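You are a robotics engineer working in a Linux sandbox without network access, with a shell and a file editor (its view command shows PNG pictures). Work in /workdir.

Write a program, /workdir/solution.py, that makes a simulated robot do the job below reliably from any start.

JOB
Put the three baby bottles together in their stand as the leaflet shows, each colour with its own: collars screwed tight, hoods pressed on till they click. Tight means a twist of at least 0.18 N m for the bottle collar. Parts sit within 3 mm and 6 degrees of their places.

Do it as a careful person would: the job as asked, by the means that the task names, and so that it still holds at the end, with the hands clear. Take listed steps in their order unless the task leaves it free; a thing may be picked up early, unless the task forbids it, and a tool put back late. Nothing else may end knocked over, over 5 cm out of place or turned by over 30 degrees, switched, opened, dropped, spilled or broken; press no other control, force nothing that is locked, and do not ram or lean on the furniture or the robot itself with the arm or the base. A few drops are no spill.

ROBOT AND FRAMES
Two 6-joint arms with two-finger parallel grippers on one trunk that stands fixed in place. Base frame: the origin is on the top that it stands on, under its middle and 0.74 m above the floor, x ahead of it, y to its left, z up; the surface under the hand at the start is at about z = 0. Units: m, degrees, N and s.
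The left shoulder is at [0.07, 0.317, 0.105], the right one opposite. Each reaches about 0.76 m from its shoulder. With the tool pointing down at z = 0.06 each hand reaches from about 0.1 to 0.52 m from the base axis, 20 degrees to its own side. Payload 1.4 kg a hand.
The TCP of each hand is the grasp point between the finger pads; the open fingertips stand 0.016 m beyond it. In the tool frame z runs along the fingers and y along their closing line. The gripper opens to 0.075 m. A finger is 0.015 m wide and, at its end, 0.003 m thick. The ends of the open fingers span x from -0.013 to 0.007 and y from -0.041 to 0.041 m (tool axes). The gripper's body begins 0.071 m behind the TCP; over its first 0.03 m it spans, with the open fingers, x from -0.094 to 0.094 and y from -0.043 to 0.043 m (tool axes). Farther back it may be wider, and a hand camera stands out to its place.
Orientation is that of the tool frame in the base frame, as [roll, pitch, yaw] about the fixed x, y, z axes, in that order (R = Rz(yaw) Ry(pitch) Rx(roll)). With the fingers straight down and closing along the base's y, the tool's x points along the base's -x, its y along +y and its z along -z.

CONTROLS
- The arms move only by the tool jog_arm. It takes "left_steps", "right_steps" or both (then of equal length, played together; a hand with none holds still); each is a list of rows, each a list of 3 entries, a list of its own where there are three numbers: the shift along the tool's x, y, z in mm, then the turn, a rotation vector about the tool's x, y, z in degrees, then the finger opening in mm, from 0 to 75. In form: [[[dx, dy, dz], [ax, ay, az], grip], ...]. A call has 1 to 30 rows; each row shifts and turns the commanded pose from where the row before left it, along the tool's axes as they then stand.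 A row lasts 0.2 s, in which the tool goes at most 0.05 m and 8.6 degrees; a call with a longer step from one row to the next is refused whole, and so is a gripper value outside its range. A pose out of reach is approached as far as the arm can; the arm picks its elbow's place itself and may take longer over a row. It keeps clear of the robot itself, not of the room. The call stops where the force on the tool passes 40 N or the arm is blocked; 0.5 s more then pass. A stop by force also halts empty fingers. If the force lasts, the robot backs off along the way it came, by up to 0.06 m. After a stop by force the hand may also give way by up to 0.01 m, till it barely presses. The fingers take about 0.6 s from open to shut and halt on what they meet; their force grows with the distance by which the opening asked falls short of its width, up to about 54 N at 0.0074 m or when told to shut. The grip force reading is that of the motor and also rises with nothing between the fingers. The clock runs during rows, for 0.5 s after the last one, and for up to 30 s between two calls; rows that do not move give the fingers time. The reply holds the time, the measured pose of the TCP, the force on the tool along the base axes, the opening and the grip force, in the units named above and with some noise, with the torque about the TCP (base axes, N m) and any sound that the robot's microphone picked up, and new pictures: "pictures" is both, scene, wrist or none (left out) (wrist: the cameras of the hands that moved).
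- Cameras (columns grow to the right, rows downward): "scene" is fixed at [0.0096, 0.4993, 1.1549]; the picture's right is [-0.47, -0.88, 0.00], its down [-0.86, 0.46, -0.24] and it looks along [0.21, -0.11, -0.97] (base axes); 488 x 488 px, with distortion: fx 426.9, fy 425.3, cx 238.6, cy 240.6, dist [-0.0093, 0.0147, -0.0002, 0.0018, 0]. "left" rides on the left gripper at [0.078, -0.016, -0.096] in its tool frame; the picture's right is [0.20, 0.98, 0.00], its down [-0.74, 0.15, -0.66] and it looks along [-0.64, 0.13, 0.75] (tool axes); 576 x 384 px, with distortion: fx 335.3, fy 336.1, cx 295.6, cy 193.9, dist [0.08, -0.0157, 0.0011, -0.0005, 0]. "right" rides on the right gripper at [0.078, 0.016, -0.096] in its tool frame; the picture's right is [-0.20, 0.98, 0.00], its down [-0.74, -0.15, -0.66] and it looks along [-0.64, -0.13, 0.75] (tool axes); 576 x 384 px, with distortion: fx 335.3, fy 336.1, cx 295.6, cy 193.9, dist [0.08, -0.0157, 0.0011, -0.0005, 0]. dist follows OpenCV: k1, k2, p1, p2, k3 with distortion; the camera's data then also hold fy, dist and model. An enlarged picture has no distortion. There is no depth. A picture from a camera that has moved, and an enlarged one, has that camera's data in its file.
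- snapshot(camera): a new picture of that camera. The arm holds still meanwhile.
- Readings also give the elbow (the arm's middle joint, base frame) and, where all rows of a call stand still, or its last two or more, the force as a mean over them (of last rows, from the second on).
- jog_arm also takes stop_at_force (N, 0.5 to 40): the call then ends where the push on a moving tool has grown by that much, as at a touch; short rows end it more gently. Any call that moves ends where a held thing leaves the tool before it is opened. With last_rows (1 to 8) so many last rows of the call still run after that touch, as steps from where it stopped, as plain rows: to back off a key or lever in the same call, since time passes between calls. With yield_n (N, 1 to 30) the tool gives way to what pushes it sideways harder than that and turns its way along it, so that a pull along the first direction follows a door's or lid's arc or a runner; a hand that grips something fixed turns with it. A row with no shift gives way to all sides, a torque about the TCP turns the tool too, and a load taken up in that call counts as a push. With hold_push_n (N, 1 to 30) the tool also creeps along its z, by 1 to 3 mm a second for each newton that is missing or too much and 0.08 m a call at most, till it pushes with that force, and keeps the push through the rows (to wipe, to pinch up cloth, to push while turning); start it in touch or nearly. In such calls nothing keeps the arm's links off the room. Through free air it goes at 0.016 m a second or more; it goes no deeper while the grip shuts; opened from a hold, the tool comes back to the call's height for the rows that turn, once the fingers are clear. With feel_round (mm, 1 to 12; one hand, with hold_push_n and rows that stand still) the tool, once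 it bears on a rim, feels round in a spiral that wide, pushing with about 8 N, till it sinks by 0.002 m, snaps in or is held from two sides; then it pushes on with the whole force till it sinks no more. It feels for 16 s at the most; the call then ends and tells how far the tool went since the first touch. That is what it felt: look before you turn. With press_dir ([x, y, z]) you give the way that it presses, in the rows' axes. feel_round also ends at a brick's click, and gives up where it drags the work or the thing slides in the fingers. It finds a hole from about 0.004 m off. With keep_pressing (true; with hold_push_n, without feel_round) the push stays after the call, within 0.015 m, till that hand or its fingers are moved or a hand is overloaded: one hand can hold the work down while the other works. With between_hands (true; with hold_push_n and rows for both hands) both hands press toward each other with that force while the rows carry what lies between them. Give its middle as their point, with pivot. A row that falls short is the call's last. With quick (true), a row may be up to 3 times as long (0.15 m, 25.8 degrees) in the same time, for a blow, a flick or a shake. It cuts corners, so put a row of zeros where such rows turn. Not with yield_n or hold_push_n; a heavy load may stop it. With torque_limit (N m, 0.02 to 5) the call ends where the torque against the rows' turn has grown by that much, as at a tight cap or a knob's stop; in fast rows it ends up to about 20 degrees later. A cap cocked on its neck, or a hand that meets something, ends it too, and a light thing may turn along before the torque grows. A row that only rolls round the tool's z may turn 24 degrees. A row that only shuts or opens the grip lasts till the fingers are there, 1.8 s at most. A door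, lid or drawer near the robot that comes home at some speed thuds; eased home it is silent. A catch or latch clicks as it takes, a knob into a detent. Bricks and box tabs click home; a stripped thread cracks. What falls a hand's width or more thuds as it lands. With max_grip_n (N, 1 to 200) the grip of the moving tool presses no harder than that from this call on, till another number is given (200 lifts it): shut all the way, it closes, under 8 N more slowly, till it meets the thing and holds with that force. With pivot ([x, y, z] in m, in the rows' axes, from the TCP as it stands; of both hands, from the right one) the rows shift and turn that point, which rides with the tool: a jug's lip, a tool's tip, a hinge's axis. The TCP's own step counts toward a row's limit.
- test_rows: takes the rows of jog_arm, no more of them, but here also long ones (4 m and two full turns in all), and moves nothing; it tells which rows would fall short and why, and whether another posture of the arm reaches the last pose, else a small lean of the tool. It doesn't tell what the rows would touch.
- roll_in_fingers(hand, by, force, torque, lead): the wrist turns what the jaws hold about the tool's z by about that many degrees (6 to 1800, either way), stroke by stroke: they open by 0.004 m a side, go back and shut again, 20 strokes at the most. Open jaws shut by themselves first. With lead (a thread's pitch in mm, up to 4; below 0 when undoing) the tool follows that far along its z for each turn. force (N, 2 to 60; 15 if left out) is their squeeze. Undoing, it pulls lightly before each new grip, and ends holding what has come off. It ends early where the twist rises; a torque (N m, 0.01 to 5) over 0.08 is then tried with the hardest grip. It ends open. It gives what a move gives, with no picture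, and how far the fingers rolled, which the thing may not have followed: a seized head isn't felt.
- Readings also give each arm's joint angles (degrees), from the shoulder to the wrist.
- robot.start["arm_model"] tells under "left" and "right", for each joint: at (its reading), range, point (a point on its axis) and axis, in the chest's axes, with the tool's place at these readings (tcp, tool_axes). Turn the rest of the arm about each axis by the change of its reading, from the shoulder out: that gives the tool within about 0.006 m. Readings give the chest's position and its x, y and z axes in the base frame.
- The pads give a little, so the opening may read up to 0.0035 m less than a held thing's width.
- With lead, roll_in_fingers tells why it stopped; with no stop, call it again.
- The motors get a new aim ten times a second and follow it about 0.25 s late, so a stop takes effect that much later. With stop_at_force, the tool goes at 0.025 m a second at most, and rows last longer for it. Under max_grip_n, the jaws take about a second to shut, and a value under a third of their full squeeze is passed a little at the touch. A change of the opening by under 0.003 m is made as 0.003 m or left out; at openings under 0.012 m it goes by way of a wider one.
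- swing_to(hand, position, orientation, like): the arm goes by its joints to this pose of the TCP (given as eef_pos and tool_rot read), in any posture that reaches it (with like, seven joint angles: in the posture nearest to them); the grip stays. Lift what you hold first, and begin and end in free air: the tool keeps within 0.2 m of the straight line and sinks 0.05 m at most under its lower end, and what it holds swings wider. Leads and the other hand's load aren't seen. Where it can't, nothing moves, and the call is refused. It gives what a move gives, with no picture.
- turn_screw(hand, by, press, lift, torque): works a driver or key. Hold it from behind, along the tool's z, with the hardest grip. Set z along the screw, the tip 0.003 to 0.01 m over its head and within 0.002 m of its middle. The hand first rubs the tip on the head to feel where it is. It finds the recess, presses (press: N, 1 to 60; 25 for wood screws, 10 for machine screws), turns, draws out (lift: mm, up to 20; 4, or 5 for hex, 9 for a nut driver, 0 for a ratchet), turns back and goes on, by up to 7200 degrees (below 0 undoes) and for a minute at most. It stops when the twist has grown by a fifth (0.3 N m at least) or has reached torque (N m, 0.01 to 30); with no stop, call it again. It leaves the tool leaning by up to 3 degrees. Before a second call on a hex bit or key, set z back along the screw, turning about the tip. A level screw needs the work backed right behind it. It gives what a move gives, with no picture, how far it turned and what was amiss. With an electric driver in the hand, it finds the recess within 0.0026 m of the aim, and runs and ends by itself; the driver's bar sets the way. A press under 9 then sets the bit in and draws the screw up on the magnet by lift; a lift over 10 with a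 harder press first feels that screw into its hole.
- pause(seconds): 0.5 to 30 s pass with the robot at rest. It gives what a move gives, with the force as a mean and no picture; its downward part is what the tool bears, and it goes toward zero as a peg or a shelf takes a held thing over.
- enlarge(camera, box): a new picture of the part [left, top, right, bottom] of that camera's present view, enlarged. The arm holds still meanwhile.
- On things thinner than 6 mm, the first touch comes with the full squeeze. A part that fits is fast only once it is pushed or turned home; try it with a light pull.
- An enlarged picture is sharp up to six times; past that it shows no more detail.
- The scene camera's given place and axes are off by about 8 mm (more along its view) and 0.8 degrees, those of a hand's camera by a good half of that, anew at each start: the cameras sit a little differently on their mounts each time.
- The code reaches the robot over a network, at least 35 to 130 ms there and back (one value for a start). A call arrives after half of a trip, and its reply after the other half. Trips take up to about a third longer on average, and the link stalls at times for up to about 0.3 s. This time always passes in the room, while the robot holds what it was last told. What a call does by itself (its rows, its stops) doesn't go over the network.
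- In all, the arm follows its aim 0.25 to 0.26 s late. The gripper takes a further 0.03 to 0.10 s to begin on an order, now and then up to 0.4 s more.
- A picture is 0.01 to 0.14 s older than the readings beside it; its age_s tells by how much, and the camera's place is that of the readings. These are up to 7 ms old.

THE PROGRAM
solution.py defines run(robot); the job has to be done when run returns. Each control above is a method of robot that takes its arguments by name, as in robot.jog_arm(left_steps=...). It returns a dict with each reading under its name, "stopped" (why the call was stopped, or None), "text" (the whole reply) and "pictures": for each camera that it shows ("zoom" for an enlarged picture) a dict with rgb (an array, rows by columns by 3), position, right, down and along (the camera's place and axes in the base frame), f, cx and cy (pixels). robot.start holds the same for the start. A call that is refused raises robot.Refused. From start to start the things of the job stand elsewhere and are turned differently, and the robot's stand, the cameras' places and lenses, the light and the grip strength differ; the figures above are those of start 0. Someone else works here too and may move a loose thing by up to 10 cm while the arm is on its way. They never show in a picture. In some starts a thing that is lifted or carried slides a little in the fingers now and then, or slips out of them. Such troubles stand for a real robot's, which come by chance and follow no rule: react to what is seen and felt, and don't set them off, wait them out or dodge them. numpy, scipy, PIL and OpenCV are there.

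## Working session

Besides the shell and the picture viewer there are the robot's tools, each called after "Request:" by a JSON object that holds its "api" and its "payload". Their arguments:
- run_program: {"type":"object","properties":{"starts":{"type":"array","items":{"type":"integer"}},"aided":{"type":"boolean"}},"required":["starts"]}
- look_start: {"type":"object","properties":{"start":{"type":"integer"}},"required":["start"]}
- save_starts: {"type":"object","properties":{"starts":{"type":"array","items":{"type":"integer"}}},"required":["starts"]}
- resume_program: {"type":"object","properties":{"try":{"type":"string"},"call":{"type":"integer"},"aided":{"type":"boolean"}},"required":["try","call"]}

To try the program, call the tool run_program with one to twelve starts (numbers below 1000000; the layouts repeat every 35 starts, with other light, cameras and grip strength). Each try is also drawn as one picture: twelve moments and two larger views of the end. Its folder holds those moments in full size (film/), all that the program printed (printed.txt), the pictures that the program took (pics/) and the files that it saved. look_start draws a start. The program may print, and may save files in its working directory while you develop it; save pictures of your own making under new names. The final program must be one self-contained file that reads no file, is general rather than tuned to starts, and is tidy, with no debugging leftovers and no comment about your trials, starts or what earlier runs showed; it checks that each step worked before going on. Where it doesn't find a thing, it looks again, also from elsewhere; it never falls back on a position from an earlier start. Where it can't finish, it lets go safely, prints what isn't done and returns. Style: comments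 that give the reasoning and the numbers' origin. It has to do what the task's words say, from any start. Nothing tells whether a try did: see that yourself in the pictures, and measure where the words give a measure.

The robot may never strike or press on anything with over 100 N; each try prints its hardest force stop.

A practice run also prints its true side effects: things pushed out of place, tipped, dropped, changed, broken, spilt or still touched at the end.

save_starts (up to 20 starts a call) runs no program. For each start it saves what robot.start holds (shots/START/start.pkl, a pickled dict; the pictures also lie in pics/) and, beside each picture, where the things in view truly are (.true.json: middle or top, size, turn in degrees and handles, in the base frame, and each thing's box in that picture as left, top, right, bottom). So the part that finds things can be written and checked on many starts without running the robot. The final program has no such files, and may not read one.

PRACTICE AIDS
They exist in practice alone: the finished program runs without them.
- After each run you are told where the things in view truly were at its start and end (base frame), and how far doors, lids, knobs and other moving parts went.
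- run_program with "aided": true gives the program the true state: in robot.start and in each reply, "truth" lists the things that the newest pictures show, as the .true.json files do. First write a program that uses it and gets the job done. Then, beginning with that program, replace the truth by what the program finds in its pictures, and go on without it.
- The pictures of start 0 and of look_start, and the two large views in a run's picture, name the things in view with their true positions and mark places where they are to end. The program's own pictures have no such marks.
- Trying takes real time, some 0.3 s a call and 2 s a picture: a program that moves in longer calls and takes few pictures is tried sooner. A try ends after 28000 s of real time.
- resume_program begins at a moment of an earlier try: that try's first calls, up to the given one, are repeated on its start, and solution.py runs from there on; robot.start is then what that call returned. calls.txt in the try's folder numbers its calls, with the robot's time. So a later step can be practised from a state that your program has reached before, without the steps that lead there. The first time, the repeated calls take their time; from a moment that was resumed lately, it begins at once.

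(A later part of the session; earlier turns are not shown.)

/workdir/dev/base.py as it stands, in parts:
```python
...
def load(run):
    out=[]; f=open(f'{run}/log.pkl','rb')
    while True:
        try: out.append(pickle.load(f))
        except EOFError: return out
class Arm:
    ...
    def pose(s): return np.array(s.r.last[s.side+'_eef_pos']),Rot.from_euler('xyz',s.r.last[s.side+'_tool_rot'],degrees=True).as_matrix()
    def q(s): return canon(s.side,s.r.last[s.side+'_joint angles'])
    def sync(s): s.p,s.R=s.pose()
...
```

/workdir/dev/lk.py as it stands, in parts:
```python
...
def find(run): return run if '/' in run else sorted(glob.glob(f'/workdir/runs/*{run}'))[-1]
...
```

```bash
cd /workdir && cat dev/tr.sh dev/plan.py /tmp/w.py /tmp/c1.py; dev/tr.sh 030_start146 425 450 260
```

```text
#!/bin/bash
# tr.sh RUN [from to [width]] : without a range, only the non-look lines
f=$(ls -d /workdir/runs/*$1 | tail -1)/trace.txt
if [ -z "$2" ]; then grep -v "  look\| placed$" $f | cut -c1-150 | sed 's/ [0-9]*s\] /] /'; else awk -v a=$2 -v b=$3 '{n=substr($1,2)+0} n>=a && n<=b' $f | sed 's/ [0-9]*s\] */] /; s/look //' | cut -c1-${4:-150}; fi
"offline planning on the true layouts"
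import sys; sys.path.insert(0,'/workdir/dev')
from sv import *
from truths import truth
def job_of(s):
    st=pickle.load(open(f'/workdir/shots/{s}/start.pkl','rb')); lo=S.lookouts; S.lookouts=lambda a:None; j=Job(Fake(st)); S.lookouts=lo; T=truth(s); n=Counter(); boards=[]
    for t in T:
        k=t['name'].split()[-1]; c=np.array(t['centre'])
        if k=='stand':
            for i,col in zip((-1,0,1),COLOURS):
                r=Thing('ring',col,np.r_[(c+.09*i*about(2,rad(t['yaw']))[:,0])[:2],BOARD],UP); r.seated=True; j.world.add(r,.001,.01); j.stacks[col]=[r]
            mid=c[1]
        elif k in HALF:
            ax=about(2,rad(t['yaw']-90))@about(1,rad(t['tilt']))@UP; x=Thing(k,COLOURS[n[k]%3],c-HALF[k]*ax,ax); n[k]+=1; j.world.add(x,.001,.01); x.credit=2
        elif k=='board': boards.append(c)
    j.wall,j.leaflet,j.floor=min(mid-.75,-.6),(.456 if s==13 else .566,mid-LEAFLET,mid+LEAFLET),BOARD
    j.pegs=[np.array([.33+i*.105,mid+.33]) for i in(-1,0,1)]
    c=j.table.cells; wood=~((abs(c[...,0]-.325)<.16)&(abs(abs(c[...,1]-mid)-.32)<.12))&(norm(c-[j.stacks['pink'][0].place[:2]],axis=-1)>.1)&(abs(c[...,1]-mid)<.52)&(c[...,0]>.1)
    j.table.counts[0]=5; j.table.sums[0]=5*wood; j.pegs=[]
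    return j
LEAFLET=getattr(S,'LEAFLET',.225)
if __name__=='__main__':
  for s in map(int,sys.argv[1:]) if sys.argv[1:] else range(35):
    j=job_of(s); out=[]
    for t in j.world.things:
        if t.kind in('bottle','vent') and t.axis[2]<.5:
            best=(0,)
            for arm in j.arms:
                room=j.room(arm,[t])
                for lean in range(-135,140,5):
                    sc=max(ease(arm,room,grip_on(t,lean,h),t.place[None],t.axis[None],LIFT)[0].max() for h in HANDLING[t.kind].heights)
                    best=max(best,(sc,lean))
            if best[0]<.6: out.append(f'{t.kind}{t.middle()[:2]} az{deg(np.arctan2(t.axis[1],t.axis[0])):.0f} leaf{t.middle()[1]-j.leaflet[2]+LEAFLET:.2f} {np.array(best)}')
    if out: print(s,*out)
def job_at(run,n=None):
    "the job's world as the run knew it after call n"
    from lk import looks,find
    run=find(run); T=pickle.load(open(run+'/table.pkl','rb')); f=open(run+'/log.pkl','rb'); st=pickle.load(f)[3]; st['pictures']={c:getpic(st,c) for c in st['pictures']}
    lo=S.lookouts; S.lookouts=lambda a:None; j=Job(Fake(st)); S.lookouts=lo; K=looks(run); n=n or max(K)
    for k in sorted(K):
        if k<=n: d=K[k]; j.arms[d['side']=='right'].faults=d['faults']
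    for x,h,seated,cr in d['things']:
        t=Thing(*x); t.seated,t.credit,t.holder=seated,cr,h and j.arms[h=='right']; j.world.add(t,.001,.01)
    for t in j.world.things:
        if t.kind=='ring' and t.seated: j.stacks[t.colour]=[t]+sorted([o for o in j.world.things if o.seated and o.kind!='ring' and norm((o.place-t.place)[:2])<.02],key=lambda o:PARTS.index(o.kind))
    j.leaflet,j.pegs,j.floor=T['leaflet'],T['pegs'],BOARD; j.wall=min(np.mean([s[0].place[1] for s in j.stacks.values()])-.75,-.6)
    j.table.counts[:]=5; j.table.sums[:]=5.5*np.array(T['means']); return j
def why(j,t,arm):
    room=j.room(arm,[t])
    for h in HANDLING[t.kind].heights:
      rows=[]
      for lean in range(-145,146,5):
        g=grip_on(t,lean,h); R=frame(t.axis)@about(2,AZIMUTHS)@swing(g.axis,UP); p=t.place-R@g.place
        q=[inverse(arm.foot(),p+l*upward(R),R) for l in(0,LIFT)]; lw=deg(np.minimum(*map(arm.leeway,q))); op=width_of(g)+SPARE
        for i in np.nonzero((lw>0)&(abs(R[:,2,1])<.6))[0]:
            gap=[1000*room.gap_at(arm.foot(),qq[i:i+1],hand_balls(arm.side,op,l))[0] for qq,l in zip(q,(None,g))]; dig=1000*(p[i,2]-lowest_finger(R[i],op)-t.lowest()[2])
            rows.append((min(lw[i]/10,min(gap)/15,(dig+6)/6,(.6-abs(R[i,2,1]))/.15),lean,lw[i],*gap,dig,R[i,2,1],*deg(q[0][i])))
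      for r in sorted(rows)[-3:]: print(arm.side,h,'score lean leeway gaps dig level q',np.array(r).round(1))
import sys; sys.path.insert(0,'/workdir/dev')
from plan import *
np.set_printoptions(precision=2,suppress=True,linewidth=200)
j=job_at('029_start121',268); t=[x for x in j.world.things if x.kind=='vent' and x.axis[2]<-.5][0]; print(t.place,t.axis,j.leaflet)
st=j.stacks['pink']; a,g,R=j.choose_grip(t,st); print(a.side,lean_of(g),height_of(g)); print(j.relay(a,g,t,j.relays(t,st))[:3])
import sys; sys.path.insert(0,'/workdir/dev')
from lk import *
run=find(sys.argv[1])
for n,name,k,d in load(run):
    if int(sys.argv[2])<=n<=int(sys.argv[3]) and name=='jog_arm':
        s='left' if 'left_steps' in k else 'right'
        print(n,len(k[s+'_steps']),k[s+'_steps'][-1][2],{a:b for a,b in k.items() if 'steps' not in a},d[s+'_eef_pos'],d[s+'_tool_rot'],d[s+'_opening'],d[s+'_gripper_force'],d[s+'_ft_force'],(d['stopped'] or '')[:70])
[427] l  check<pick yr80/4 pc48/10! e(-1.6,-0.5,-1.0) t179/179
[431] l  watch<pick pc*86/9 e(-1.8,-2.2,-0.9) t179/179 yr76/7 yb93/9
[431] set_down pink collar
[434] l  watch<set_down pc*82/8 e(-0.1,0.5,4.4) t92/91 pr76/4
[438] let_go off [0. 0. 0.] F [-1.5  1.2  3.1] stopped in row 3 (left hand): the force on the too
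[440] trouble: the left arm was out of reach
[442] trouble: no free way for the left arm
[444] trouble: no free way for the left arm
[446] trouble: no free way for the left arm
[449] trouble: the left arm was out of reach
```

```bash
cd /workdir && cat src/00_head.py src/10_kin.py src/17_hand.py; ls runs/030_start146
```

```text
from collections import Counter, namedtuple
from contextlib import suppress
from copy import copy

import cv2
import numpy as np
from scipy.linalg import block_diag
from scipy.ndimage import map_coordinates
from scipy.optimize import least_squares
from scipy.spatial import ConvexHull
from scipy.spatial.transform import Rotation

rad, deg, norm = np.radians, np.degrees, np.linalg.norm
UP = np.array([0., 0., 1.])
SIDES = ("left", "right")
CHANCE = np.random.default_rng(0)


class Trouble(Exception):
    """A step did not come out as it should; the caller looks again and tries anew."""


# ------------------------------------------------------------------------------ geometry

def unit(v):
    return v / np.maximum(norm(v, axis=-1, keepdims=True), 1e-12)


def about(axis, angle):
    """Rotation matrices round coordinate axis 0, 1 or 2."""
    angle = np.asarray(angle, float)
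    i, j = (axis + 1) % 3, (axis + 2) % 3
    R = np.zeros(angle.shape + (3, 3))
    R[..., axis, axis] = 1
    R[..., i, i] = R[..., j, j] = np.cos(angle)
    R[..., j, i] = np.sin(angle)
    R[..., i, j] = -R[..., j, i]
    return R


def turn(vector):
    return Rotation.from_rotvec(vector).as_matrix()


def turn_of(R):
    return Rotation.from_matrix(R).as_rotvec()


def apply(R, v):
    return (R @ np.asarray(v)[..., None])[..., 0]


def angle_between(a, b):
    return np.arccos(np.clip(np.sum(a * b, -1), -1, 1))


def swing(a, b):
    """The least rotation that takes direction a to direction b."""
    return turn(unit(np.cross(a, b) + [0, 1e-9, 0]) * angle_between(a, b)[..., None])


def frame(axis):
    """The frame whose z is the axis and whose y is level."""
    return about(2, np.arctan2(axis[..., 1], axis[..., 0])) @ about(1, angle_between(axis, UP))


def ramp(x, low, high):
    return np.clip((x - low) / (high - low), 0, 1)


def camera_pose(picture):
    axes = np.array([picture["right"], picture["down"], picture["along"]]).T
    return np.array(picture["position"]), turn(turn_of(axes))


# ------------------------------------------------------------------------------ kinematics
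# Lengths and ranges are those of robot.start["arm_model"], with the angles counted so that
# both arms are alike: R = Rz(q0) Ry(q1 + q2 + q3) Rx(q4) Rz(q5).

BASE = {"left": np.array([.06, .3, 0]), "right": np.array([.06, -.3, 0])}
SHOULDER_OUT, SHOULDER_UP = .02, .105
UPPER_ARM, FOREARM, FOREARM_BEND, WRIST = .264, .25226, rad(13.76), .074
TCP = np.array([.044, 0, .1663])                    # from the wrist point, in tool axes
LOWEST = {"left": rad([-173, -88, 2, -88, -88, -118]), "right": rad([-148, -88, 2, -88, -88, -118])}
HIGHEST = {"left": rad([148, 118, 175, 88, 88, 118]), "right": rad([173, 118, 175, 88, 88, 118])}


def chain(foot, q):
    """A point on each joint's axis, the six axes and the tool's axes, for any stack of postures."""
    q = np.asarray(q)
    heading = about(2, q[..., 0])
    pitch = q[..., 1] + q[..., 2] + q[..., 3]
    points = [foot + 0 * q[..., :3], foot + heading @ [SHOULDER_OUT, 0, SHOULDER_UP]]
    for length, lean in ((UPPER_ARM, q[..., 1]), (FOREARM, q[..., 1] + q[..., 2] - FOREARM_BEND),
                         (WRIST, pitch)):
        points.append(points[-1] + length * (heading @ about(1, lean))[..., 2])
    wrist = heading @ about(1, pitch)
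    R = wrist @ about(0, q[..., 4]) @ about(2, q[..., 5])
    axes = [heading[..., 2]] + 3 * [heading[..., 1]] + [wrist[..., 0], R[..., 2]]
    return np.stack(points + points[-1:], -2), np.stack(axes, -2), R


def forward(foot, q):
    points, _, R = chain(foot, q)
    return points[..., 5, :] + R @ TCP, R


def inverse(foot, p, R):
    """The elbow-up posture for a tool pose; NaN where the wrist is out of reach."""
    w = p - R @ TCP - foot
    heading = np.arctan2(w[..., 1], w[..., 0])
    M = about(2, -heading) @ R
    pitch = np.arctan2(M[..., 0, 2], M[..., 2, 2]) % (2 * np.pi)
    r = np.hypot(w[..., 0], w[..., 1]) - SHOULDER_OUT - WRIST * np.sin(pitch)
    z = w[..., 2] - SHOULDER_UP - WRIST * np.cos(pitch)
    c = (r * r + z * z - UPPER_ARM ** 2 - FOREARM ** 2) / (2 * UPPER_ARM * FOREARM)
    bend = np.where(abs(c) < 1, np.arccos(np.clip(c, -1, 1)), np.nan)
    lean = np.arctan2(r, z) - np.arctan2(FOREARM * np.sin(bend), UPPER_ARM + FOREARM * c)
    elbow = bend + FOREARM_BEND
    return np.stack([heading, lean, elbow, pitch - lean - elbow,
                     -np.arcsin(np.clip(M[..., 1, 2], -1, 1)),
                     np.arctan2(M[..., 1, 0], M[..., 1, 1])], -1)


def jacobian(foot, q, point):
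    """How far a point that rides on the tool shifts (last axis) per turn of each joint."""
    points, axes, _ = chain(foot, q)
    return np.cross(axes, point[..., None, :] - points)


def weight_torque(q):
    """Torque of the arm's weight on each joint. The masses (kg) are rough ones for an arm of
    this size: they only give the sag its shape, its amount is fitted."""
    points, axes, R = chain(0, q)
    middles = (points[..., 1:5, :] + points[..., 2:, :]) / 2
    middles = np.concatenate([middles, (points[..., 5, :] + R @ [.005, 0, .07])[..., None, :]], -2)
    weights = -9.81 * np.array([1.47, .98, .47, .4, .7])
    carried = np.triu(np.ones((6, 6)))[:, 1:] * weights
    lever = carried @ middles - carried.sum(1)[:, None] * points
    return np.sum(axes * np.cross(lever, UP), -1)


# ------------------------------------------------------------------------------ the hand's shape

# Sections through a finger in mm, from its outline in the hand's pictures: z, least and most x,
# and how far its inner and outer face lie beyond half the opening.
FINGER = np.array([(16, -5.1, 6, 0, 2.7), (9.4, -11.7, 6, 0, 3.9), (-10.9, -30.2, 6.1, .9, 7.5),
                   (-48.6, -66.2, 6, 3.6, 23.3), (-57, -90, 7, 3, 27)])


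def finger_pieces():
    """A finger as two convex wedges."""
    corners = np.array([[(x1, y0, z), (x1, y1, z), (x0, y0, z), (x0, min(y0 + 3, y1), z)]
                        for z, x0, x1, y0, y1 in FINGER]) / 1000
    return [ConvexHull(piece.reshape(-1, 3)) for piece in (corners[:3], corners[2:])]


def finger_balls():
    balls = []
    for z in (14.5, 10.5, 5, -2, -10, -20, -33, -48):
        x0, x1, y0, y1 = (np.interp(-z, -FINGER[:, 0], FINGER[:, i]) for i in (1, 2, 3, 4))
        r = (y1 - y0) / 2
        count = int((x1 - x0 - 2 * r) / max(5, 1.5 * r)) + 2
        balls += [(x, y0 + r, z, r) for x in np.linspace(x0 + r, x1 - r, count)]
    return np.array(balls) / 1000


FINGER_PIECES, FINGER_BALLS = finger_pieces(), finger_balls()
OPEN = .075


def behind_fingers(eye, points, opening):
    """Which of the points the fingers hide from the eye; all in tool axes."""
    hidden = np.zeros(len(points), bool)
    for flip in ([1, 1, 1], [1, -1, 1]):
        for piece in FINGER_PIECES:
            normals, offsets = piece.equations[:, :3], piece.equations[:, 3] - .0008
            outside = normals @ (eye * flip - [0, opening / 2, 0]) + offsets
            rate = ((points - eye) * flip) @ normals.T
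            cross = -outside / np.where(rate == 0, 1e-12, rate)
            enter, leave = np.where(rate < 0, cross, 0).max(1), np.where(rate >= 0, cross, 1).min(1)
            hidden |= enter < np.minimum(leave, 1)
    return hidden


def hand_balls(side, opening, load=None):
    """Fingers, body, camera stalk and whatever is held (a Thing in tool axes): rows x, y, z, r."""
    y = .016 if side == "right" else -.016
    finger = FINGER_BALLS + [0, opening / 2, 0, 0]
    balls = [finger, finger * [1, -1, 1, 1],
             [(x, s * .028, -.075, .018) for x in (-.078, -.044, -.01) for s in (-1, 0, 1)],
             [(-.044, 0, z, .045) for z in (-.11, -.14, -.17)],
             [(.082, y, -.1, .019), (.055, y / 2, -.11, .016), (.025, 0, -.115, .018)]]
    for r, low, high in BULK[load.kind] if load else ():
        heights = np.linspace(low + r / 2, high - r / 2, int((high - low) / max(r, 12)) + 1)
        balls.append([(*load.at(h / 1000), 1.1 * r / 1000) for h in heights])
    return np.concatenate(balls)
S.py
calls.txt
film
film.png
log.pkl
looks.pkl
pics
plays.pkl
printed.txt
routes.pkl
solution.py
table.pkl
trace.txt
```

```bash
cd /workdir && cat > /tmp/c2.py <<'E'
import sys; sys.path.insert(0,'/workdir/dev')
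from lk import *
run=find(sys.argv[1])
for n,name,k,d in load(run):
    if int(sys.argv[2])<=n<=int(sys.argv[3]) and name=='jog_arm':
        s='left' if 'left_steps' in k else 'right'
        print(n,len(k[s+'_steps']),np.round(np.sum([r[0] for r in k[s+'_steps']],0)),d[s+'_eef_pos'],d[s+'_tool_rot'],d[s+'_joint angles'],d[s+'_opening'],d[s+'_ft_force'],(d['stopped'] or '')[:70])
        if len(sys.argv)>4: print('    ',d['text'][:int(sys.argv[4])].replace('\n',' | '))
E
python3 /tmp/c2.py 030_start146 432 451 330; dev/tr.sh 030_start146 438 520 200 | grep -v "no free way" | head -30
```

```text
432 30 [ -34.  167. -204.] [0.18, 0.1382, 0.1368] [163.1, -52.1, 9.1] [105.4, -25.2, 0.0, 145.2, 64.8, 143.8, -71.3] 0.0503 [-0.3, -0.5, 1.3] 
     time_s: 734.0 | left_eef_pos: [0.18, 0.1382, 0.1368] | left_tool_rot: [163.1, -52.1, 9.1] | left_ft_force: [-0.3, -0.5, 1.3] | left_ft_torque: [-0.03, -0.02, 0.08] | left_opening: 0.0503 | left_gripper_force: 30.1 | left_joint angles: [105.4, -25.2, 0.0, 145.2, 64.8, 143.8, -71.3] | left_elbow: [0.085, 0.3891, 0.344] | right_eef_pos: [0.1105, -0.
433 7 [-49.  39.  18.] [0.1529, 0.0968, 0.0892] [-179.7, -47.8, -20.9] [108.5, -20.5, 0.0, 150.1, 48.2, 137.7, -93.2] 0.0503 [0.1, 2.4, -0.2] 
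     time_s: 736.0 | left_eef_pos: [0.1529, 0.0968, 0.0892] | left_tool_rot: [-179.7, -47.8, -20.9] | left_ft_force: [0.1, 2.4, -0.2] | left_mean force: [0.56, 1.49, -0.61] | left_ft_torque: [0.0, -0.03, 0.02] | left_opening: 0.0503 | left_gripper_force: 30.2 | left_joint angles: [108.5, -20.5, 0.0, 150.1, 48.2, 137.7, -93.2] | left_elbow: [0.0827, 0.
435 5 [-30.   2.  22.] [0.148, 0.0958, 0.0477] [179.5, -49.0, -20.5] [110.7, -11.1, 0.0, 156.2, 34.3, 139.0, -90.3] 0.0503 [1.1, 0.5, 1.0] 
     time_s: 737.9 | left_eef_pos: [0.148, 0.0958, 0.0477] | left_tool_rot: [179.5, -49.0, -20.5] | left_ft_force: [1.1, 0.5, 1.0] | left_ft_torque: [0.08, 0.05, 0.0] | left_opening: 0.0503 | left_gripper_force: 29.7 | left_joint angles: [110.7, -11.1, 0.0, 156.2, 34.3, 139.0, -90.3] | left_elbow: [0.071, 0.3291, 0.364] | right_eef_pos: [0.1105, -0.47
436 2 [ 4.  2. -2.] [0.1473, 0.0935, 0.0509] [178.5, -49.9, -20.0] [111.0, -11.3, 0.0, 156.1, 34.1, 139.9, -90.1] 0.0503 [0.7, -1.1, -2.3] 
     time_s: 739.0 | left_eef_pos: [0.1473, 0.0935, 0.0509] | left_tool_rot: [178.5, -49.9, -20.0] | left_ft_force: [0.7, -1.1, -2.3] | left_ft_torque: [0.05, 0.06, 0.01] | left_opening: 0.0503 | left_gripper_force: 29.9 | left_joint angles: [111.0, -11.3, 0.0, 156.1, 34.1, 139.9, -90.1] | left_elbow: [0.0709, 0.3299, 0.364] | right_eef_pos: [0.1105, 
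437 6 [-13.  -2.  11.] [0.1499, 0.0962, 0.043] [180.0, -50.4, -20.8] [110.7, -9.0, 0.0, 157.3, 31.6, 140.4, -90.2] 0.0503 [-1.4, 0.7, 3.6] stopped in row 5 (left hand): the force on the tool changed by as much
     time_s: 740.6 | left_eef_pos: [0.1499, 0.0962, 0.043] | left_tool_rot: [180.0, -50.4, -20.8] | left_ft_force: [-1.4, 0.7, 3.6] | left_ft_torque: [0.09, 0.53, -0.17] | left_opening: 0.0503 | left_gripper_force: 30.1 | left_joint angles: [110.7, -9.0, 0.0, 157.3, 31.6, 140.4, -90.2] | left_elbow: [0.0679, 0.3201, 0.366] | right_eef_pos: [0.1105, -0
438 4 [-5.  2.  4.] [0.1501, 0.0964, 0.043] [179.9, -50.5, -20.6] [110.7, -9.0, 0.0, 157.3, 31.5, 140.5, -90.0] 0.0503 [-1.5, 1.2, 3.1] stopped in row 3 (left hand): the force on the tool changed by as much
     time_s: 741.8 | left_eef_pos: [0.1501, 0.0964, 0.043] | left_tool_rot: [179.9, -50.5, -20.6] | left_ft_force: [-1.5, 1.2, 3.1] | left_ft_torque: [0.02, 0.43, -0.17] | left_opening: 0.0503 | left_gripper_force: 29.7 | left_joint angles: [110.7, -9.0, 0.0, 157.3, 31.5, 140.5, -90.0] | left_elbow: [0.0669, 0.32, 0.3659] | right_eef_pos: [0.1105, -0.
439 2 [0. 0. 0.] [0.1519, 0.1, 0.0449] [-177.8, -50.8, -22.5] [110.8, -9.3, 0.0, 157.3, 33.4, 140.9, -90.0] 0.0686 [-0.7, 7.9, 12.6] 
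     time_s: 743.1 | left_eef_pos: [0.1519, 0.1, 0.0449] | left_tool_rot: [-177.8, -50.8, -22.5] | left_ft_force: [-0.7, 7.9, 12.6] | left_mean force: [-1.17, 6.85, 11.78] | left_ft_torque: [0.12, 1.76, -0.9] | left_opening: 0.0686 | left_gripper_force: 0.0 | left_joint angles: [110.8, -9.3, 0.0, 157.3, 33.4, 140.9, -90.0] | left_elbow: [0.068, 0.3211
440 7 [ 55.  -2. -45.] [0.1505, 0.0971, 0.0481] [-179.8, -50.9, -20.9] [110.7, -10.2, 0.0, 156.9, 33.4, 140.9, -90.1] 0.0694 [-1.2, -1.2, -0.8] 
     time_s: 743.9 | left_eef_pos: [0.1505, 0.0971, 0.0481] | left_tool_rot: [-179.8, -50.9, -20.9] | left_ft_force: [-1.2, -1.2, -0.8] | left_ft_torque: [-0.02, -0.05, 0.0] | left_opening: 0.0694 | left_gripper_force: 0.0 | left_joint angles: [110.7, -10.2, 0.0, 156.9, 33.4, 140.9, -90.1] | left_elbow: [0.0689, 0.3251, 0.3649] | left hand out of reac
441 3 [0. 0. 0.] [0.1507, 0.0972, 0.0482] [-179.9, -50.9, -20.8] [110.7, -10.3, 0.0, 156.9, 33.4, 140.9, -90.1] 0.0694 [-1.4, -0.4, -1.0] 
     time_s: 745.1 | left_eef_pos: [0.1507, 0.0972, 0.0482] | left_tool_rot: [-179.9, -50.9, -20.8] | left_ft_force: [-1.4, -0.4, -1.0] | left_mean force: [-1.36, -0.64, -0.81] | left_ft_torque: [0.01, -0.02, 0.03] | left_opening: 0.0694 | left_gripper_force: 0.0 | left_joint angles: [110.7, -10.3, 0.0, 156.9, 33.4, 140.9, -90.1] | left_elbow: [0.0701
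442 6 [ 39.  -0. -32.] [0.1506, 0.097, 0.0484] [-179.9, -50.9, -20.8] [110.7, -10.3, 0.0, 156.8, 33.5, 140.9, -90.1] 0.0694 [0.4, 1.0, -1.4] 
     time_s: 746.0 | left_eef_pos: [0.1506, 0.097, 0.0484] | left_tool_rot: [-179.9, -50.9, -20.8] | left_ft_force: [0.4, 1.0, -1.4] | left_ft_torque: [-0.02, -0.01, 0.01] | left_opening: 0.0694 | left_gripper_force: 0.0 | left_joint angles: [110.7, -10.3, 0.0, 156.8, 33.5, 140.9, -90.1] | left_elbow: [0.0701, 0.3251, 0.3652] | left hand out of reach,
443 3 [0. 0. 0.] [0.1514, 0.0968, 0.0492] [179.9, -50.8, -20.4] [110.5, -10.4, 0.0, 156.8, 33.5, 140.8, -90.1] 0.0749 [-0.1, -0.1, -1.7] 
     time_s: 748.8 | left_eef_pos: [0.1514, 0.0968, 0.0492] | left_tool_rot: [179.9, -50.8, -20.4] | left_ft_force: [-0.1, -0.1, -1.7] | left_mean force: [-0.94, 0.12, -1.76] | left_ft_torque: [-0.06, -0.04, -0.02] | left_opening: 0.0749 | left_gripper_force: 0.1 | left_joint angles: [110.5, -10.4, 0.0, 156.8, 33.5, 140.8, -90.1] | left_elbow: [0.07, 
444 6 [ 39.  -0. -32.] [0.1513, 0.0968, 0.0492] [179.8, -50.8, -20.4] [110.5, -10.4, 0.0, 156.7, 33.5, 140.8, -90.1] 0.0749 [-0.9, 0.0, -1.3] 
     time_s: 749.6 | left_eef_pos: [0.1513, 0.0968, 0.0492] | left_tool_rot: [179.8, -50.8, -20.4] | left_ft_force: [-0.9, 0.0, -1.3] | left_ft_torque: [-0.08, -0.01, 0.05] | left_opening: 0.0749 | left_gripper_force: 0.1 | left_joint angles: [110.5, -10.4, 0.0, 156.7, 33.5, 140.8, -90.1] | left_elbow: [0.07, 0.326, 0.3649] | left hand out of reach, a
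445 3 [0. 0. 0.] [0.1513, 0.0966, 0.0494] [179.8, -50.8, -20.4] [110.5, -10.5, 0.0, 156.7, 33.5, 140.8, -90.1] 0.0749 [-0.5, 0.0, -0.9] 
     time_s: 752.6 | left_eef_pos: [0.1513, 0.0966, 0.0494] | left_tool_rot: [179.8, -50.8, -20.4] | left_ft_force: [-0.5, 0.0, -0.9] | left_mean force: [-0.58, -0.03, -1.63] | left_ft_torque: [-0.05, 0.0, -0.02] | left_opening: 0.0749 | left_gripper_force: 0.0 | left_joint angles: [110.5, -10.5, 0.0, 156.7, 33.5, 140.8, -90.1] | left_elbow: [0.07, 0.
446 6 [ 39.  -0. -32.] [0.1513, 0.0966, 0.0494] [179.8, -50.8, -20.4] [110.5, -10.5, 0.0, 156.7, 33.5, 140.8, -90.1] 0.0749 [-1.7, 0.4, -1.4] 
     time_s: 753.4 | left_eef_pos: [0.1513, 0.0966, 0.0494] | left_tool_rot: [179.8, -50.8, -20.4] | left_ft_force: [-1.7, 0.4, -1.4] | left_ft_torque: [-0.05, 0.01, -0.01] | left_opening: 0.0749 | left_gripper_force: 0.1 | left_joint angles: [110.5, -10.5, 0.0, 156.7, 33.5, 140.8, -90.1] | left_elbow: [0.07, 0.326, 0.3649] | left hand out of reach, a
447 3 [0. 0. 0.] [0.1513, 0.0965, 0.0495] [179.7, -50.8, -20.3] [110.5, -10.5, 0.0, 156.7, 33.5, 140.8, -90.1] 0.0749 [0.0, -0.3, -0.7] 
     time_s: 756.5 | left_eef_pos: [0.1513, 0.0965, 0.0495] | left_tool_rot: [179.7, -50.8, -20.3] | left_ft_force: [0.0, -0.3, -0.7] | left_mean force: [-0.74, -0.12, -0.93] | left_ft_torque: [-0.05, -0.03, -0.01] | left_opening: 0.0749 | left_gripper_force: 0.1 | left_joint angles: [110.5, -10.5, 0.0, 156.7, 33.5, 140.8, -90.1] | left_elbow: [0.07, 
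448 6 [ 39.  -0. -32.] [0.1512, 0.0965, 0.0495] [179.7, -50.8, -20.3] [110.5, -10.5, 0.0, 156.7, 33.5, 140.8, -90.1] 0.0749 [-0.5, -0.4, -1.0] 
     time_s: 757.3 | left_eef_pos: [0.1512, 0.0965, 0.0495] | left_tool_rot: [179.7, -50.8, -20.3] | left_ft_force: [-0.5, -0.4, -1.0] | left_ft_torque: [-0.01, 0.01, 0.01] | left_opening: 0.0749 | left_gripper_force: 0.0 | left_joint angles: [110.5, -10.5, 0.0, 156.7, 33.5, 140.8, -90.1] | left_elbow: [0.07, 0.326, 0.3649] | left hand out of reach, a
449 30 [ 25.  15. -79.] [0.1512, 0.0964, 0.0495] [179.7, -50.8, -20.3] [110.5, -10.5, 0.0, 156.7, 33.6, 140.8, -90.1] 0.0749 [-0.2, 0.4, -1.1] 
     time_s: 760.0 | left_eef_pos: [0.1512, 0.0964, 0.0495] | left_tool_rot: [179.7, -50.8, -20.3] | left_ft_force: [-0.2, 0.4, -1.1] | left_ft_torque: [-0.05, -0.05, 0.02] | left_opening: 0.0749 | left_gripper_force: 0.1 | left_joint angles: [110.5, -10.5, 0.0, 156.7, 33.6, 140.8, -90.1] | left_elbow: [0.07, 0.326, 0.3649] | left hand out of reach, a
450 3 [0. 0. 0.] [0.1512, 0.0964, 0.0496] [179.7, -50.8, -20.3] [110.5, -10.5, 0.0, 156.7, 33.6, 140.8, -90.1] 0.0749 [-0.3, -1.0, -0.6] 
     time_s: 761.3 | left_eef_pos: [0.1512, 0.0964, 0.0496] | left_tool_rot: [179.7, -50.8, -20.3] | left_ft_force: [-0.3, -1.0, -0.6] | left_mean force: [-0.52, -0.2, -0.95] | left_ft_torque: [-0.05, -0.02, 0.03] | left_opening: 0.0749 | left_gripper_force: 0.1 | left_joint angles: [110.5, -10.5, 0.0, 156.7, 33.6, 140.8, -90.1] | left_elbow: [0.07, 0
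451 6 [ 39.  -0. -32.] [0.1512, 0.0963, 0.0496] [179.7, -50.8, -20.3] [110.5, -10.5, 0.0, 156.7, 33.6, 140.8, -90.1] 0.0749 [0.1, -0.3, -1.0] 
     time_s: 762.2 | left_eef_pos: [0.1512, 0.0963, 0.0496] | left_tool_rot: [179.7, -50.8, -20.3] | left_ft_force: [0.1, -0.3, -1.0] | left_ft_torque: [-0.02, 0.0, 0.06] | left_opening: 0.0749 | left_gripper_force: 0.1 | left_joint angles: [110.5, -10.5, 0.0, 156.7, 33.6, 140.8, -90.1] | left_elbow: [0.07, 0.326, 0.3649] | left hand out of reach, app
[438] let_go off [0. 0. 0.] F [-1.5  1.2  3.1] stopped in row 3 (left hand): the force on the too
[440] trouble: the left arm was out of reach
[449] trouble: the left arm was out of reach
[459] stroke left 15 [410. 330. 250.]
[461] stroke left 20 [410. 340. 270.]
[463] stroke left 20 [430. 350. 270.]
[465] stroke left 35 [410. 330. 260.]
[467] stroke left 20 [390. 310. 240.]
[469] stroke left 25 [ 50.   0. -80.]
[471] stroke left 20 [430. 350. 270.]
[473] stroke left 30 [410. 330. 260.]
[475] stroke left 40 [410. 330. 250.]
[477] stroke left 30 [380. 300. 260.]
[479] stroke left 35 [420. 350. 270.]
[481] stroke left 30 [410. 330. 260.]
[483] stroke left 35 [390. 310. 250.]
[485] stroke left 30 [ 50.  20. -10.]
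[487] stroke left 40 [410. 330. 250.]
[489] stroke left 20 [310. 310. 270.]
[491] stroke left 25 [ 60.  10. -10.]
[493] stroke left 35 [330. 300. 260.]
[495] stroke left 25 [ 60.  30. -10.]
[497] stroke left 35 [ 50.  40. -10.]
[499] not done: the green bottle, from tightening the collar on
[499] not done: the pink bottle, from fitting the collar on
[499] not done: the yellow bottle, from tightening the collar on
```

View /workdir/runs/030_start146/film.png

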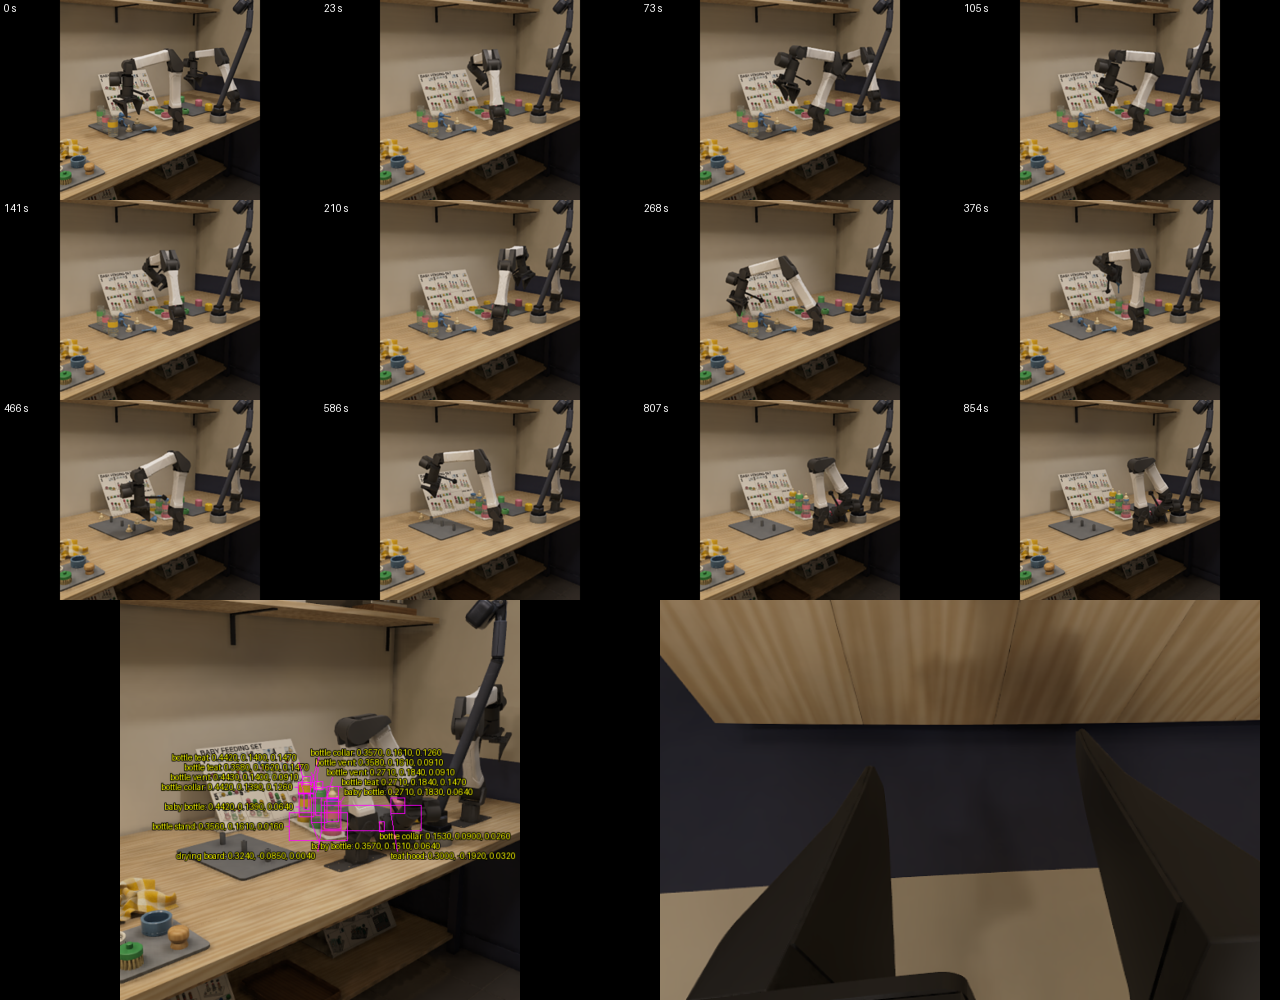

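```bash
cd /workdir && python3 - <<'E'
import sys; sys.path.insert(0,'/workdir/dev')
from lk import *
run=find('030_start146')
for n,name,k,d in load(run):
    if n in (437,440,442,449): print(n, d['text'][d['text'].find('left_elbow'):][:900].replace('\n',' | '),'\n')
E
cat dev/stops.py; python3 dev/stops.py 030; python3 dev/stops.py 029; python3 dev/stops.py 028
```

```text
437 left_elbow: [0.0679, 0.3201, 0.366] | right_eef_pos: [0.1105, -0.4719, 0.2071] | right_tool_rot: [178.4, 20.0, 104.8] | right_ft_force: [-0.7, 0.0, 0.0] | right_ft_torque: [-0.01, -0.02, 0.03] | right_opening: 0.0749 | right_gripper_force: 0.0 | right_joint angles: [-75.1, -25.0, 0.0, 104.6, 80.4, 88.4, 0.0] | right_elbow: [0.0361, -0.2111, 0.3439] | left joints allow a turn about the tool's z of: [0.0, -50.0] | chest position: [0.0001, 0.0001, 0.1049] | chest axes: [[1.0, 0.0, 0.0], [0.0, 1.0, 0.0], [0.0, 0.0, 1.0]] | stopped in row 5 (left hand): the force on the tool changed by as much as was asked; the commanded pose now lies on the row's line, as far along as the tool got 

440 left_elbow: [0.0689, 0.3251, 0.3649] | left hand out of reach, approached as far as the arm can: row 1 (row 1: the arm would meet the robot's body; short by 0.009 m and 0.0 degrees) | right_eef_pos: [0.1105, -0.4719, 0.2071] | right_tool_rot: [178.4, 20.0, 104.8] | right_ft_force: [0.8, -0.2, 0.8] | right_ft_torque: [-0.01, -0.01, -0.02] | right_opening: 0.0749 | right_gripper_force: 0.0 | right_joint angles: [-75.1, -25.0, 0.0, 104.6, 80.4, 88.4, 0.0] | right_elbow: [0.0361, -0.2111, 0.3439] | left joints allow a turn about the tool's z of: [0.0, -50.0] | chest position: [0.0001, 0.0001, 0.1049] | chest axes: [[1.0, 0.0, 0.0], [0.0, 1.0, 0.0], [0.0, 0.0, 1.0]] 

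442 left_elbow: [0.0701, 0.3251, 0.3652] | left hand out of reach, approached as far as the arm can: row 1 (row 1: the arm would meet the robot's body; short by 0.012 m and 0.0 degrees) | right_eef_pos: [0.1105, -0.4719, 0.2071] | right_tool_rot: [178.4, 20.0, 104.8] | right_ft_force: [0.2, 0.3, 0.1] | right_ft_torque: [0.0, 0.0, 0.06] | right_opening: 0.0749 | right_gripper_force: 0.1 | right_joint angles: [-75.1, -25.0, 0.0, 104.6, 80.4, 88.4, 0.0] | right_elbow: [0.0361, -0.2111, 0.3439] | left joints allow a turn about the tool's z of: [0.0, -50.0] | chest position: [0.0001, 0.0001, 0.1049] | chest axes: [[1.0, 0.0, 0.0], [0.0, 1.0, 0.0], [0.0, 0.0, 1.0]] 

449 left_elbow: [0.07, 0.326, 0.3649] | left hand out of reach, approached as far as the arm can: row 1 (row 1: the arm would meet the robot's body; short by 0.007 m and 1.0 degrees) | right_eef_pos: [0.1105, -0.4719, 0.2071] | right_tool_rot: [178.4, 20.0, 104.8] | right_ft_force: [0.3, 0.8, 0.3] | right_ft_torque: [-0.03, 0.02, -0.03] | right_opening: 0.0749 | right_gripper_force: 0.1 | right_joint angles: [-75.1, -25.0, 0.0, 104.6, 80.4, 88.4, 0.0] | right_elbow: [0.0361, -0.2111, 0.3439] | left joints allow a turn about the tool's z of: [0.0, -20.0] | chest position: [0.0001, 0.0001, 0.1049] | chest axes: [[1.0, 0.0, 0.0], [0.0, 1.0, 0.0], [0.0, 0.0, 1.0]] 

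"hard stops and reach refusals of runs"
import sys; sys.path.insert(0,'/workdir/dev')
from lk import *
import re
def own(side,q):
    balls=hand_balls(side,.04); p,R=forward(0,q); hand,links=p[:,None]+balls[:,:3]@R.swapaxes(1,2),link_balls(0,q)
    return (np.min([norm(hand-links[:,k,None],axis=-1) for k in range(5)],0)-.05-balls[:,3]).min(1)
for run in sorted(glob.glob(f'/workdir/runs/{sys.argv[1]}*')):
    try: f=open(run+'/plays.pkl','rb')
    except OSError: continue
    P={}
    while True:
        try: r=pickle.load(f); P[r['n']]=r
        except Exception: break
    for n,name,k,d in load(run):
        if name!='jog_arm': continue
        t=d['text']; s=d['stopped'] or ''; r=P[max(x for x in P if x<=n)]
        if 'out of reach' in t or 'blocked' in s or 'passed its limit' in s and 'max_grip_n' not in k and 'stop_at_force' not in k and len(r['aims']):
            why=re.search(r'\(row \d+: ([^)]*)',t); print(run[-11:],n,r['side'][0],r['by'],why.group(1) if why else s[30:120],deg(r['m1']).round().astype(int),'own %.3f'%own(r['side'],r['m1'][None])[0],r['F'])
30_start143 730 r follow joint 4 at its end (1 is at the shoulder [ 25 -34 122  88 -29  27] own 0.055 [-0.8  0.8 -1.2]
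30_start146 440 l slide the arm would meet the robot's body; short by 0.009 m and 0.0 degrees [-111  -10  157   33  -51   90] own 0.043 [-1.2 -1.2 -0.8]
30_start146 442 l slide the arm would meet the robot's body; short by 0.012 m and 0.0 degrees [-111  -10  157   34  -51   90] own 0.043 [ 0.4  1.  -1.4]
30_start146 444 l slide the arm would meet the robot's body; short by 0.013 m and 0.0 degrees [-111  -11  157   34  -51   90] own 0.043 [-0.9  0.  -1.3]
30_start146 446 l slide the arm would meet the robot's body; short by 0.014 m and 0.0 degrees [-110  -11  157   34  -51   90] own 0.043 [-1.7  0.4 -1.4]
30_start146 448 l slide the arm would meet the robot's body; short by 0.013 m and 0.0 degrees [-110  -11  157   34  -51   90] own 0.043 [-0.5 -0.4 -1. ]
30_start146 449 l follow the arm would meet the robot's body; short by 0.007 m and 1.0 degrees [-110  -11  157   34  -51   90] own 0.044 [-0.2  0.4 -1.1]
30_start146 451 l slide the arm would meet the robot's body; short by 0.013 m and 0.0 degrees [-110  -11  157   34  -51   90] own 0.044 [ 0.1 -0.3 -1. ]
30_start146 453 l slide the arm would meet the robot's body; short by 0.013 m and 0.0 degrees [-111  -11  157   34  -51   90] own 0.044 [0.5 0.8 0.7]
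30_start146 455 l slide the arm would meet the robot's body; short by 0.013 m and 0.0 degrees [-111  -11  157   34  -51   90] own 0.044 [ 0.4 -0.3 -0.5]
30_start146 457 l slide the arm would meet the robot's body; short by 0.013 m and 0.0 degrees [-111  -10  157   34  -51   90] own 0.044 [-0.1  0.3  0.9]
30_start146 459 l slide the arm would meet the robot's body; short by 0.013 m and 0.0 degrees [-111  -11  157   34  -51   90] own 0.044 [-0.5 -0.2 -0.7]
30_start146 461 l slide the arm would meet the robot's body; short by 0.013 m and 0.0 degrees [-111  -11  157   34  -51   90] own 0.044 [0.1 0.  0.7]
30_start146 463 l slide the arm would meet the robot's body; short by 0.013 m and 0.0 degrees [-111  -10  157   34  -51   90] own 0.044 [-0.2  0.8 -0.5]
30_start146 465 l slide the arm would meet the robot's body; short by 0.013 m and 0.0 degrees [-111  -10  157   34  -51   90] own 0.044 [ 0.1 -0.6  0. ]
30_start146 467 l slide the arm would meet the robot's body; short by 0.013 m and 0.0 degrees [-111  -10  157   34  -51   90] own 0.044 [ 0.6 -0.2  0.8]
30_start146 469 l slide the arm would meet the robot's body; short by 0.014 m and 0.0 degrees [-111  -10  157   34  -51   90] own 0.044 [-0.2  0.3  0.1]
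30_start146 471 l slide the arm would meet the robot's body; short by 0.014 m and 0.0 degrees [-111  -11  157   34  -51   90] own 0.044 [0.1 0.1 0. ]
30_start146 473 l slide the arm would meet the robot's body; short by 0.013 m and 0.0 degrees [-111  -11  157   34  -51   90] own 0.044 [ 0.   0.  -0.7]
30_start146 475 l slide the arm would meet the robot's body; short by 0.013 m and 0.0 degrees [-111  -11  157   34  -51   90] own 0.044 [ 0.5 -0.4  0.1]
30_start146 477 l slide the arm would meet the robot's body; short by 0.013 m and 0.0 degrees [-111  -11  157   34  -51   90] own 0.044 [0.1 0.1 0. ]
30_start146 479 l slide the arm would meet the robot's body; short by 0.013 m and 0.0 degrees [-111  -11  157   34  -51   90] own 0.044 [ 0.2  0.2 -0.8]
30_start146 481 l slide the arm would meet the robot's body; short by 0.013 m and 0.0 degrees [-111  -11  157   34  -51   90] own 0.044 [ 0.6 -0.1  0.4]
30_start146 483 l slide the arm would meet the robot's body; short by 0.013 m and 0.0 degrees [-111  -11  157   34  -51   90] own 0.044 [0.  0.5 0.5]
30_start146 485 l slide the arm would meet the robot's body; short by 0.013 m and 0.0 degrees [-111  -11  157   34  -51   90] own 0.044 [ 0.5  0.2 -0.3]
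30_start146 487 l slide the arm would meet the robot's body; short by 0.014 m and 0.0 degrees [-111  -11  157   34  -51   90] own 0.044 [ 0.4 -0.4 -1.6]
30_start146 489 l slide the arm would meet the robot's body; short by 0.014 m and 0.0 degrees [-111  -11  157   34  -51   90] own 0.044 [-0.1  0.6  0. ]
30_start146 491 l slide the arm would meet the robot's body; short by 0.013 m and 0.0 degrees [-111  -11  157   34  -51   90] own 0.044 [ 1.1 -0.2  0.5]
30_start146 493 l slide the arm would meet the robot's body; short by 0.013 m and 0.0 degrees [-111  -11  157   34  -51   90] own 0.044 [-0.6 -1.1 -0.4]
30_start146 495 l slide the arm would meet the robot's body; short by 0.013 m and 0.0 degrees [-111  -10  157   34  -51   90] own 0.044 [ 0.4 -0.8 -1.1]
30_start146 497 l slide the arm would meet the robot's body; short by 0.013 m and 0.0 degrees [-111  -10  157   34  -51   90] own 0.044 [-0.4  0.5 -0.1]
30_start146 499 l slide the arm would meet the robot's body; short by 0.013 m and 0.0 degrees [-111  -11  157   34  -51   90] own 0.044 [0.3 1.5 0. ]
30_start153 410 r follow the arm would meet the other arm; short by 0.01 m and 2.0 degrees [80 40 40 39 -1  4] own 0.260 [-1.3 -3.7 -0.6]
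30_start153 511 r follow the arm would meet the other arm; short by 0.011 m and 2.0 degrees [80 40 37 43 -1  7] own 0.258 [ 0.7 -0.4  1.1]
029_start28 523 l slide the arm would meet the robot's body; short by 0.005 m and 0.0 degrees [-81  35  73  44  12  29] own 0.228 [ 0.  -2.2  0. ]
029_start28 558 l slide the arm would meet the robot's body; short by 0.009 m and 0.0 degrees [-82  41  64  53  13  41] own 0.226 [ 0.7 -3.8  1.3]
029_start29 248 l slide the arm would meet the robot's body; short by 0.006 m and 0.0 degrees [ 20 -20 143  67  12  62] own 0.012 [ 0.9 -0.1  1. ]
029_start29 257 l slide the arm would meet the robot's body; short by 0.004 m and 0.0 degrees [ 70  -6 143  73  20 -70] own 0.003 [ 1.3 -1.1  1.6]
029_start29 265 l slide the arm would meet the robot's body; short by 0.009 m and 0.0 degrees [ 45 -24 139  79   3 -92] own 0.005 [-0.3  1.5  1. ]
029_start29 273 l slide the arm would meet the robot's body; short by 0.006 m and 0.0 degrees [ 49 -24 140  78  33  92] own 0.003 [1.1 1.1 2.1]
029_start31 676 r screw : the force on the tool passed its limit at 40 N (the readings are from after the stop); t [63 18 82 64  9 36] own 0.188 [0.1 2.5 6.2]
028_start13 330 r follow the arm would meet the other arm; short by 0.008 m and 4.0 degrees [80 45 30 49 -3  7] own 0.246 [0.7 2.  0.6]
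028_start17 723 r slide the arm would meet the robot's body; short by 0.006 m and 0.0 degrees [-55 -35 148  62 -50 -85] own 0.017 [ 0.1 -0.2  0.1]
028_start18 268 l slide the arm would meet the robot's body; short by 0.005 m and 0.0 degrees [-77 -25 150  58 -22 103] own 0.016 [-1.9 -0.8  2. ]
028_start19 183 l slide the arm would meet the robot's body; short by 0.005 m and 0.0 degrees [-83 -21 141  59  -3  51] own 0.031 [-0.3  0.7  1.1]
028_start20 254 l slide the arm would meet the robot's body; short by 0.011 m and 0.0 degrees [-83 -30 153  51 -33 108] own 0.022 [-3.  -0.7 12.1]
028_start22 252 l slide the arm would meet the robot's body; short by 0.004 m and 0.0 degrees [-78 -24 148  61 -26  78] own 0.023 [-0.7 -0.7  0.9]
028_start22 262 l slide the arm would meet the robot's body; short by 0.006 m and 0.0 degrees [-68 -16 146  59 -16  92] own 0.035 [-1.2 -0.2  1. ]
028_start22 700 l set_grip the arm can't take that pose from this posture; short by 0.0 m and 3.0 degrees [  1 -14 120  34  39  38] own 0.151 [ 0.1 -0.1  0.7]
```

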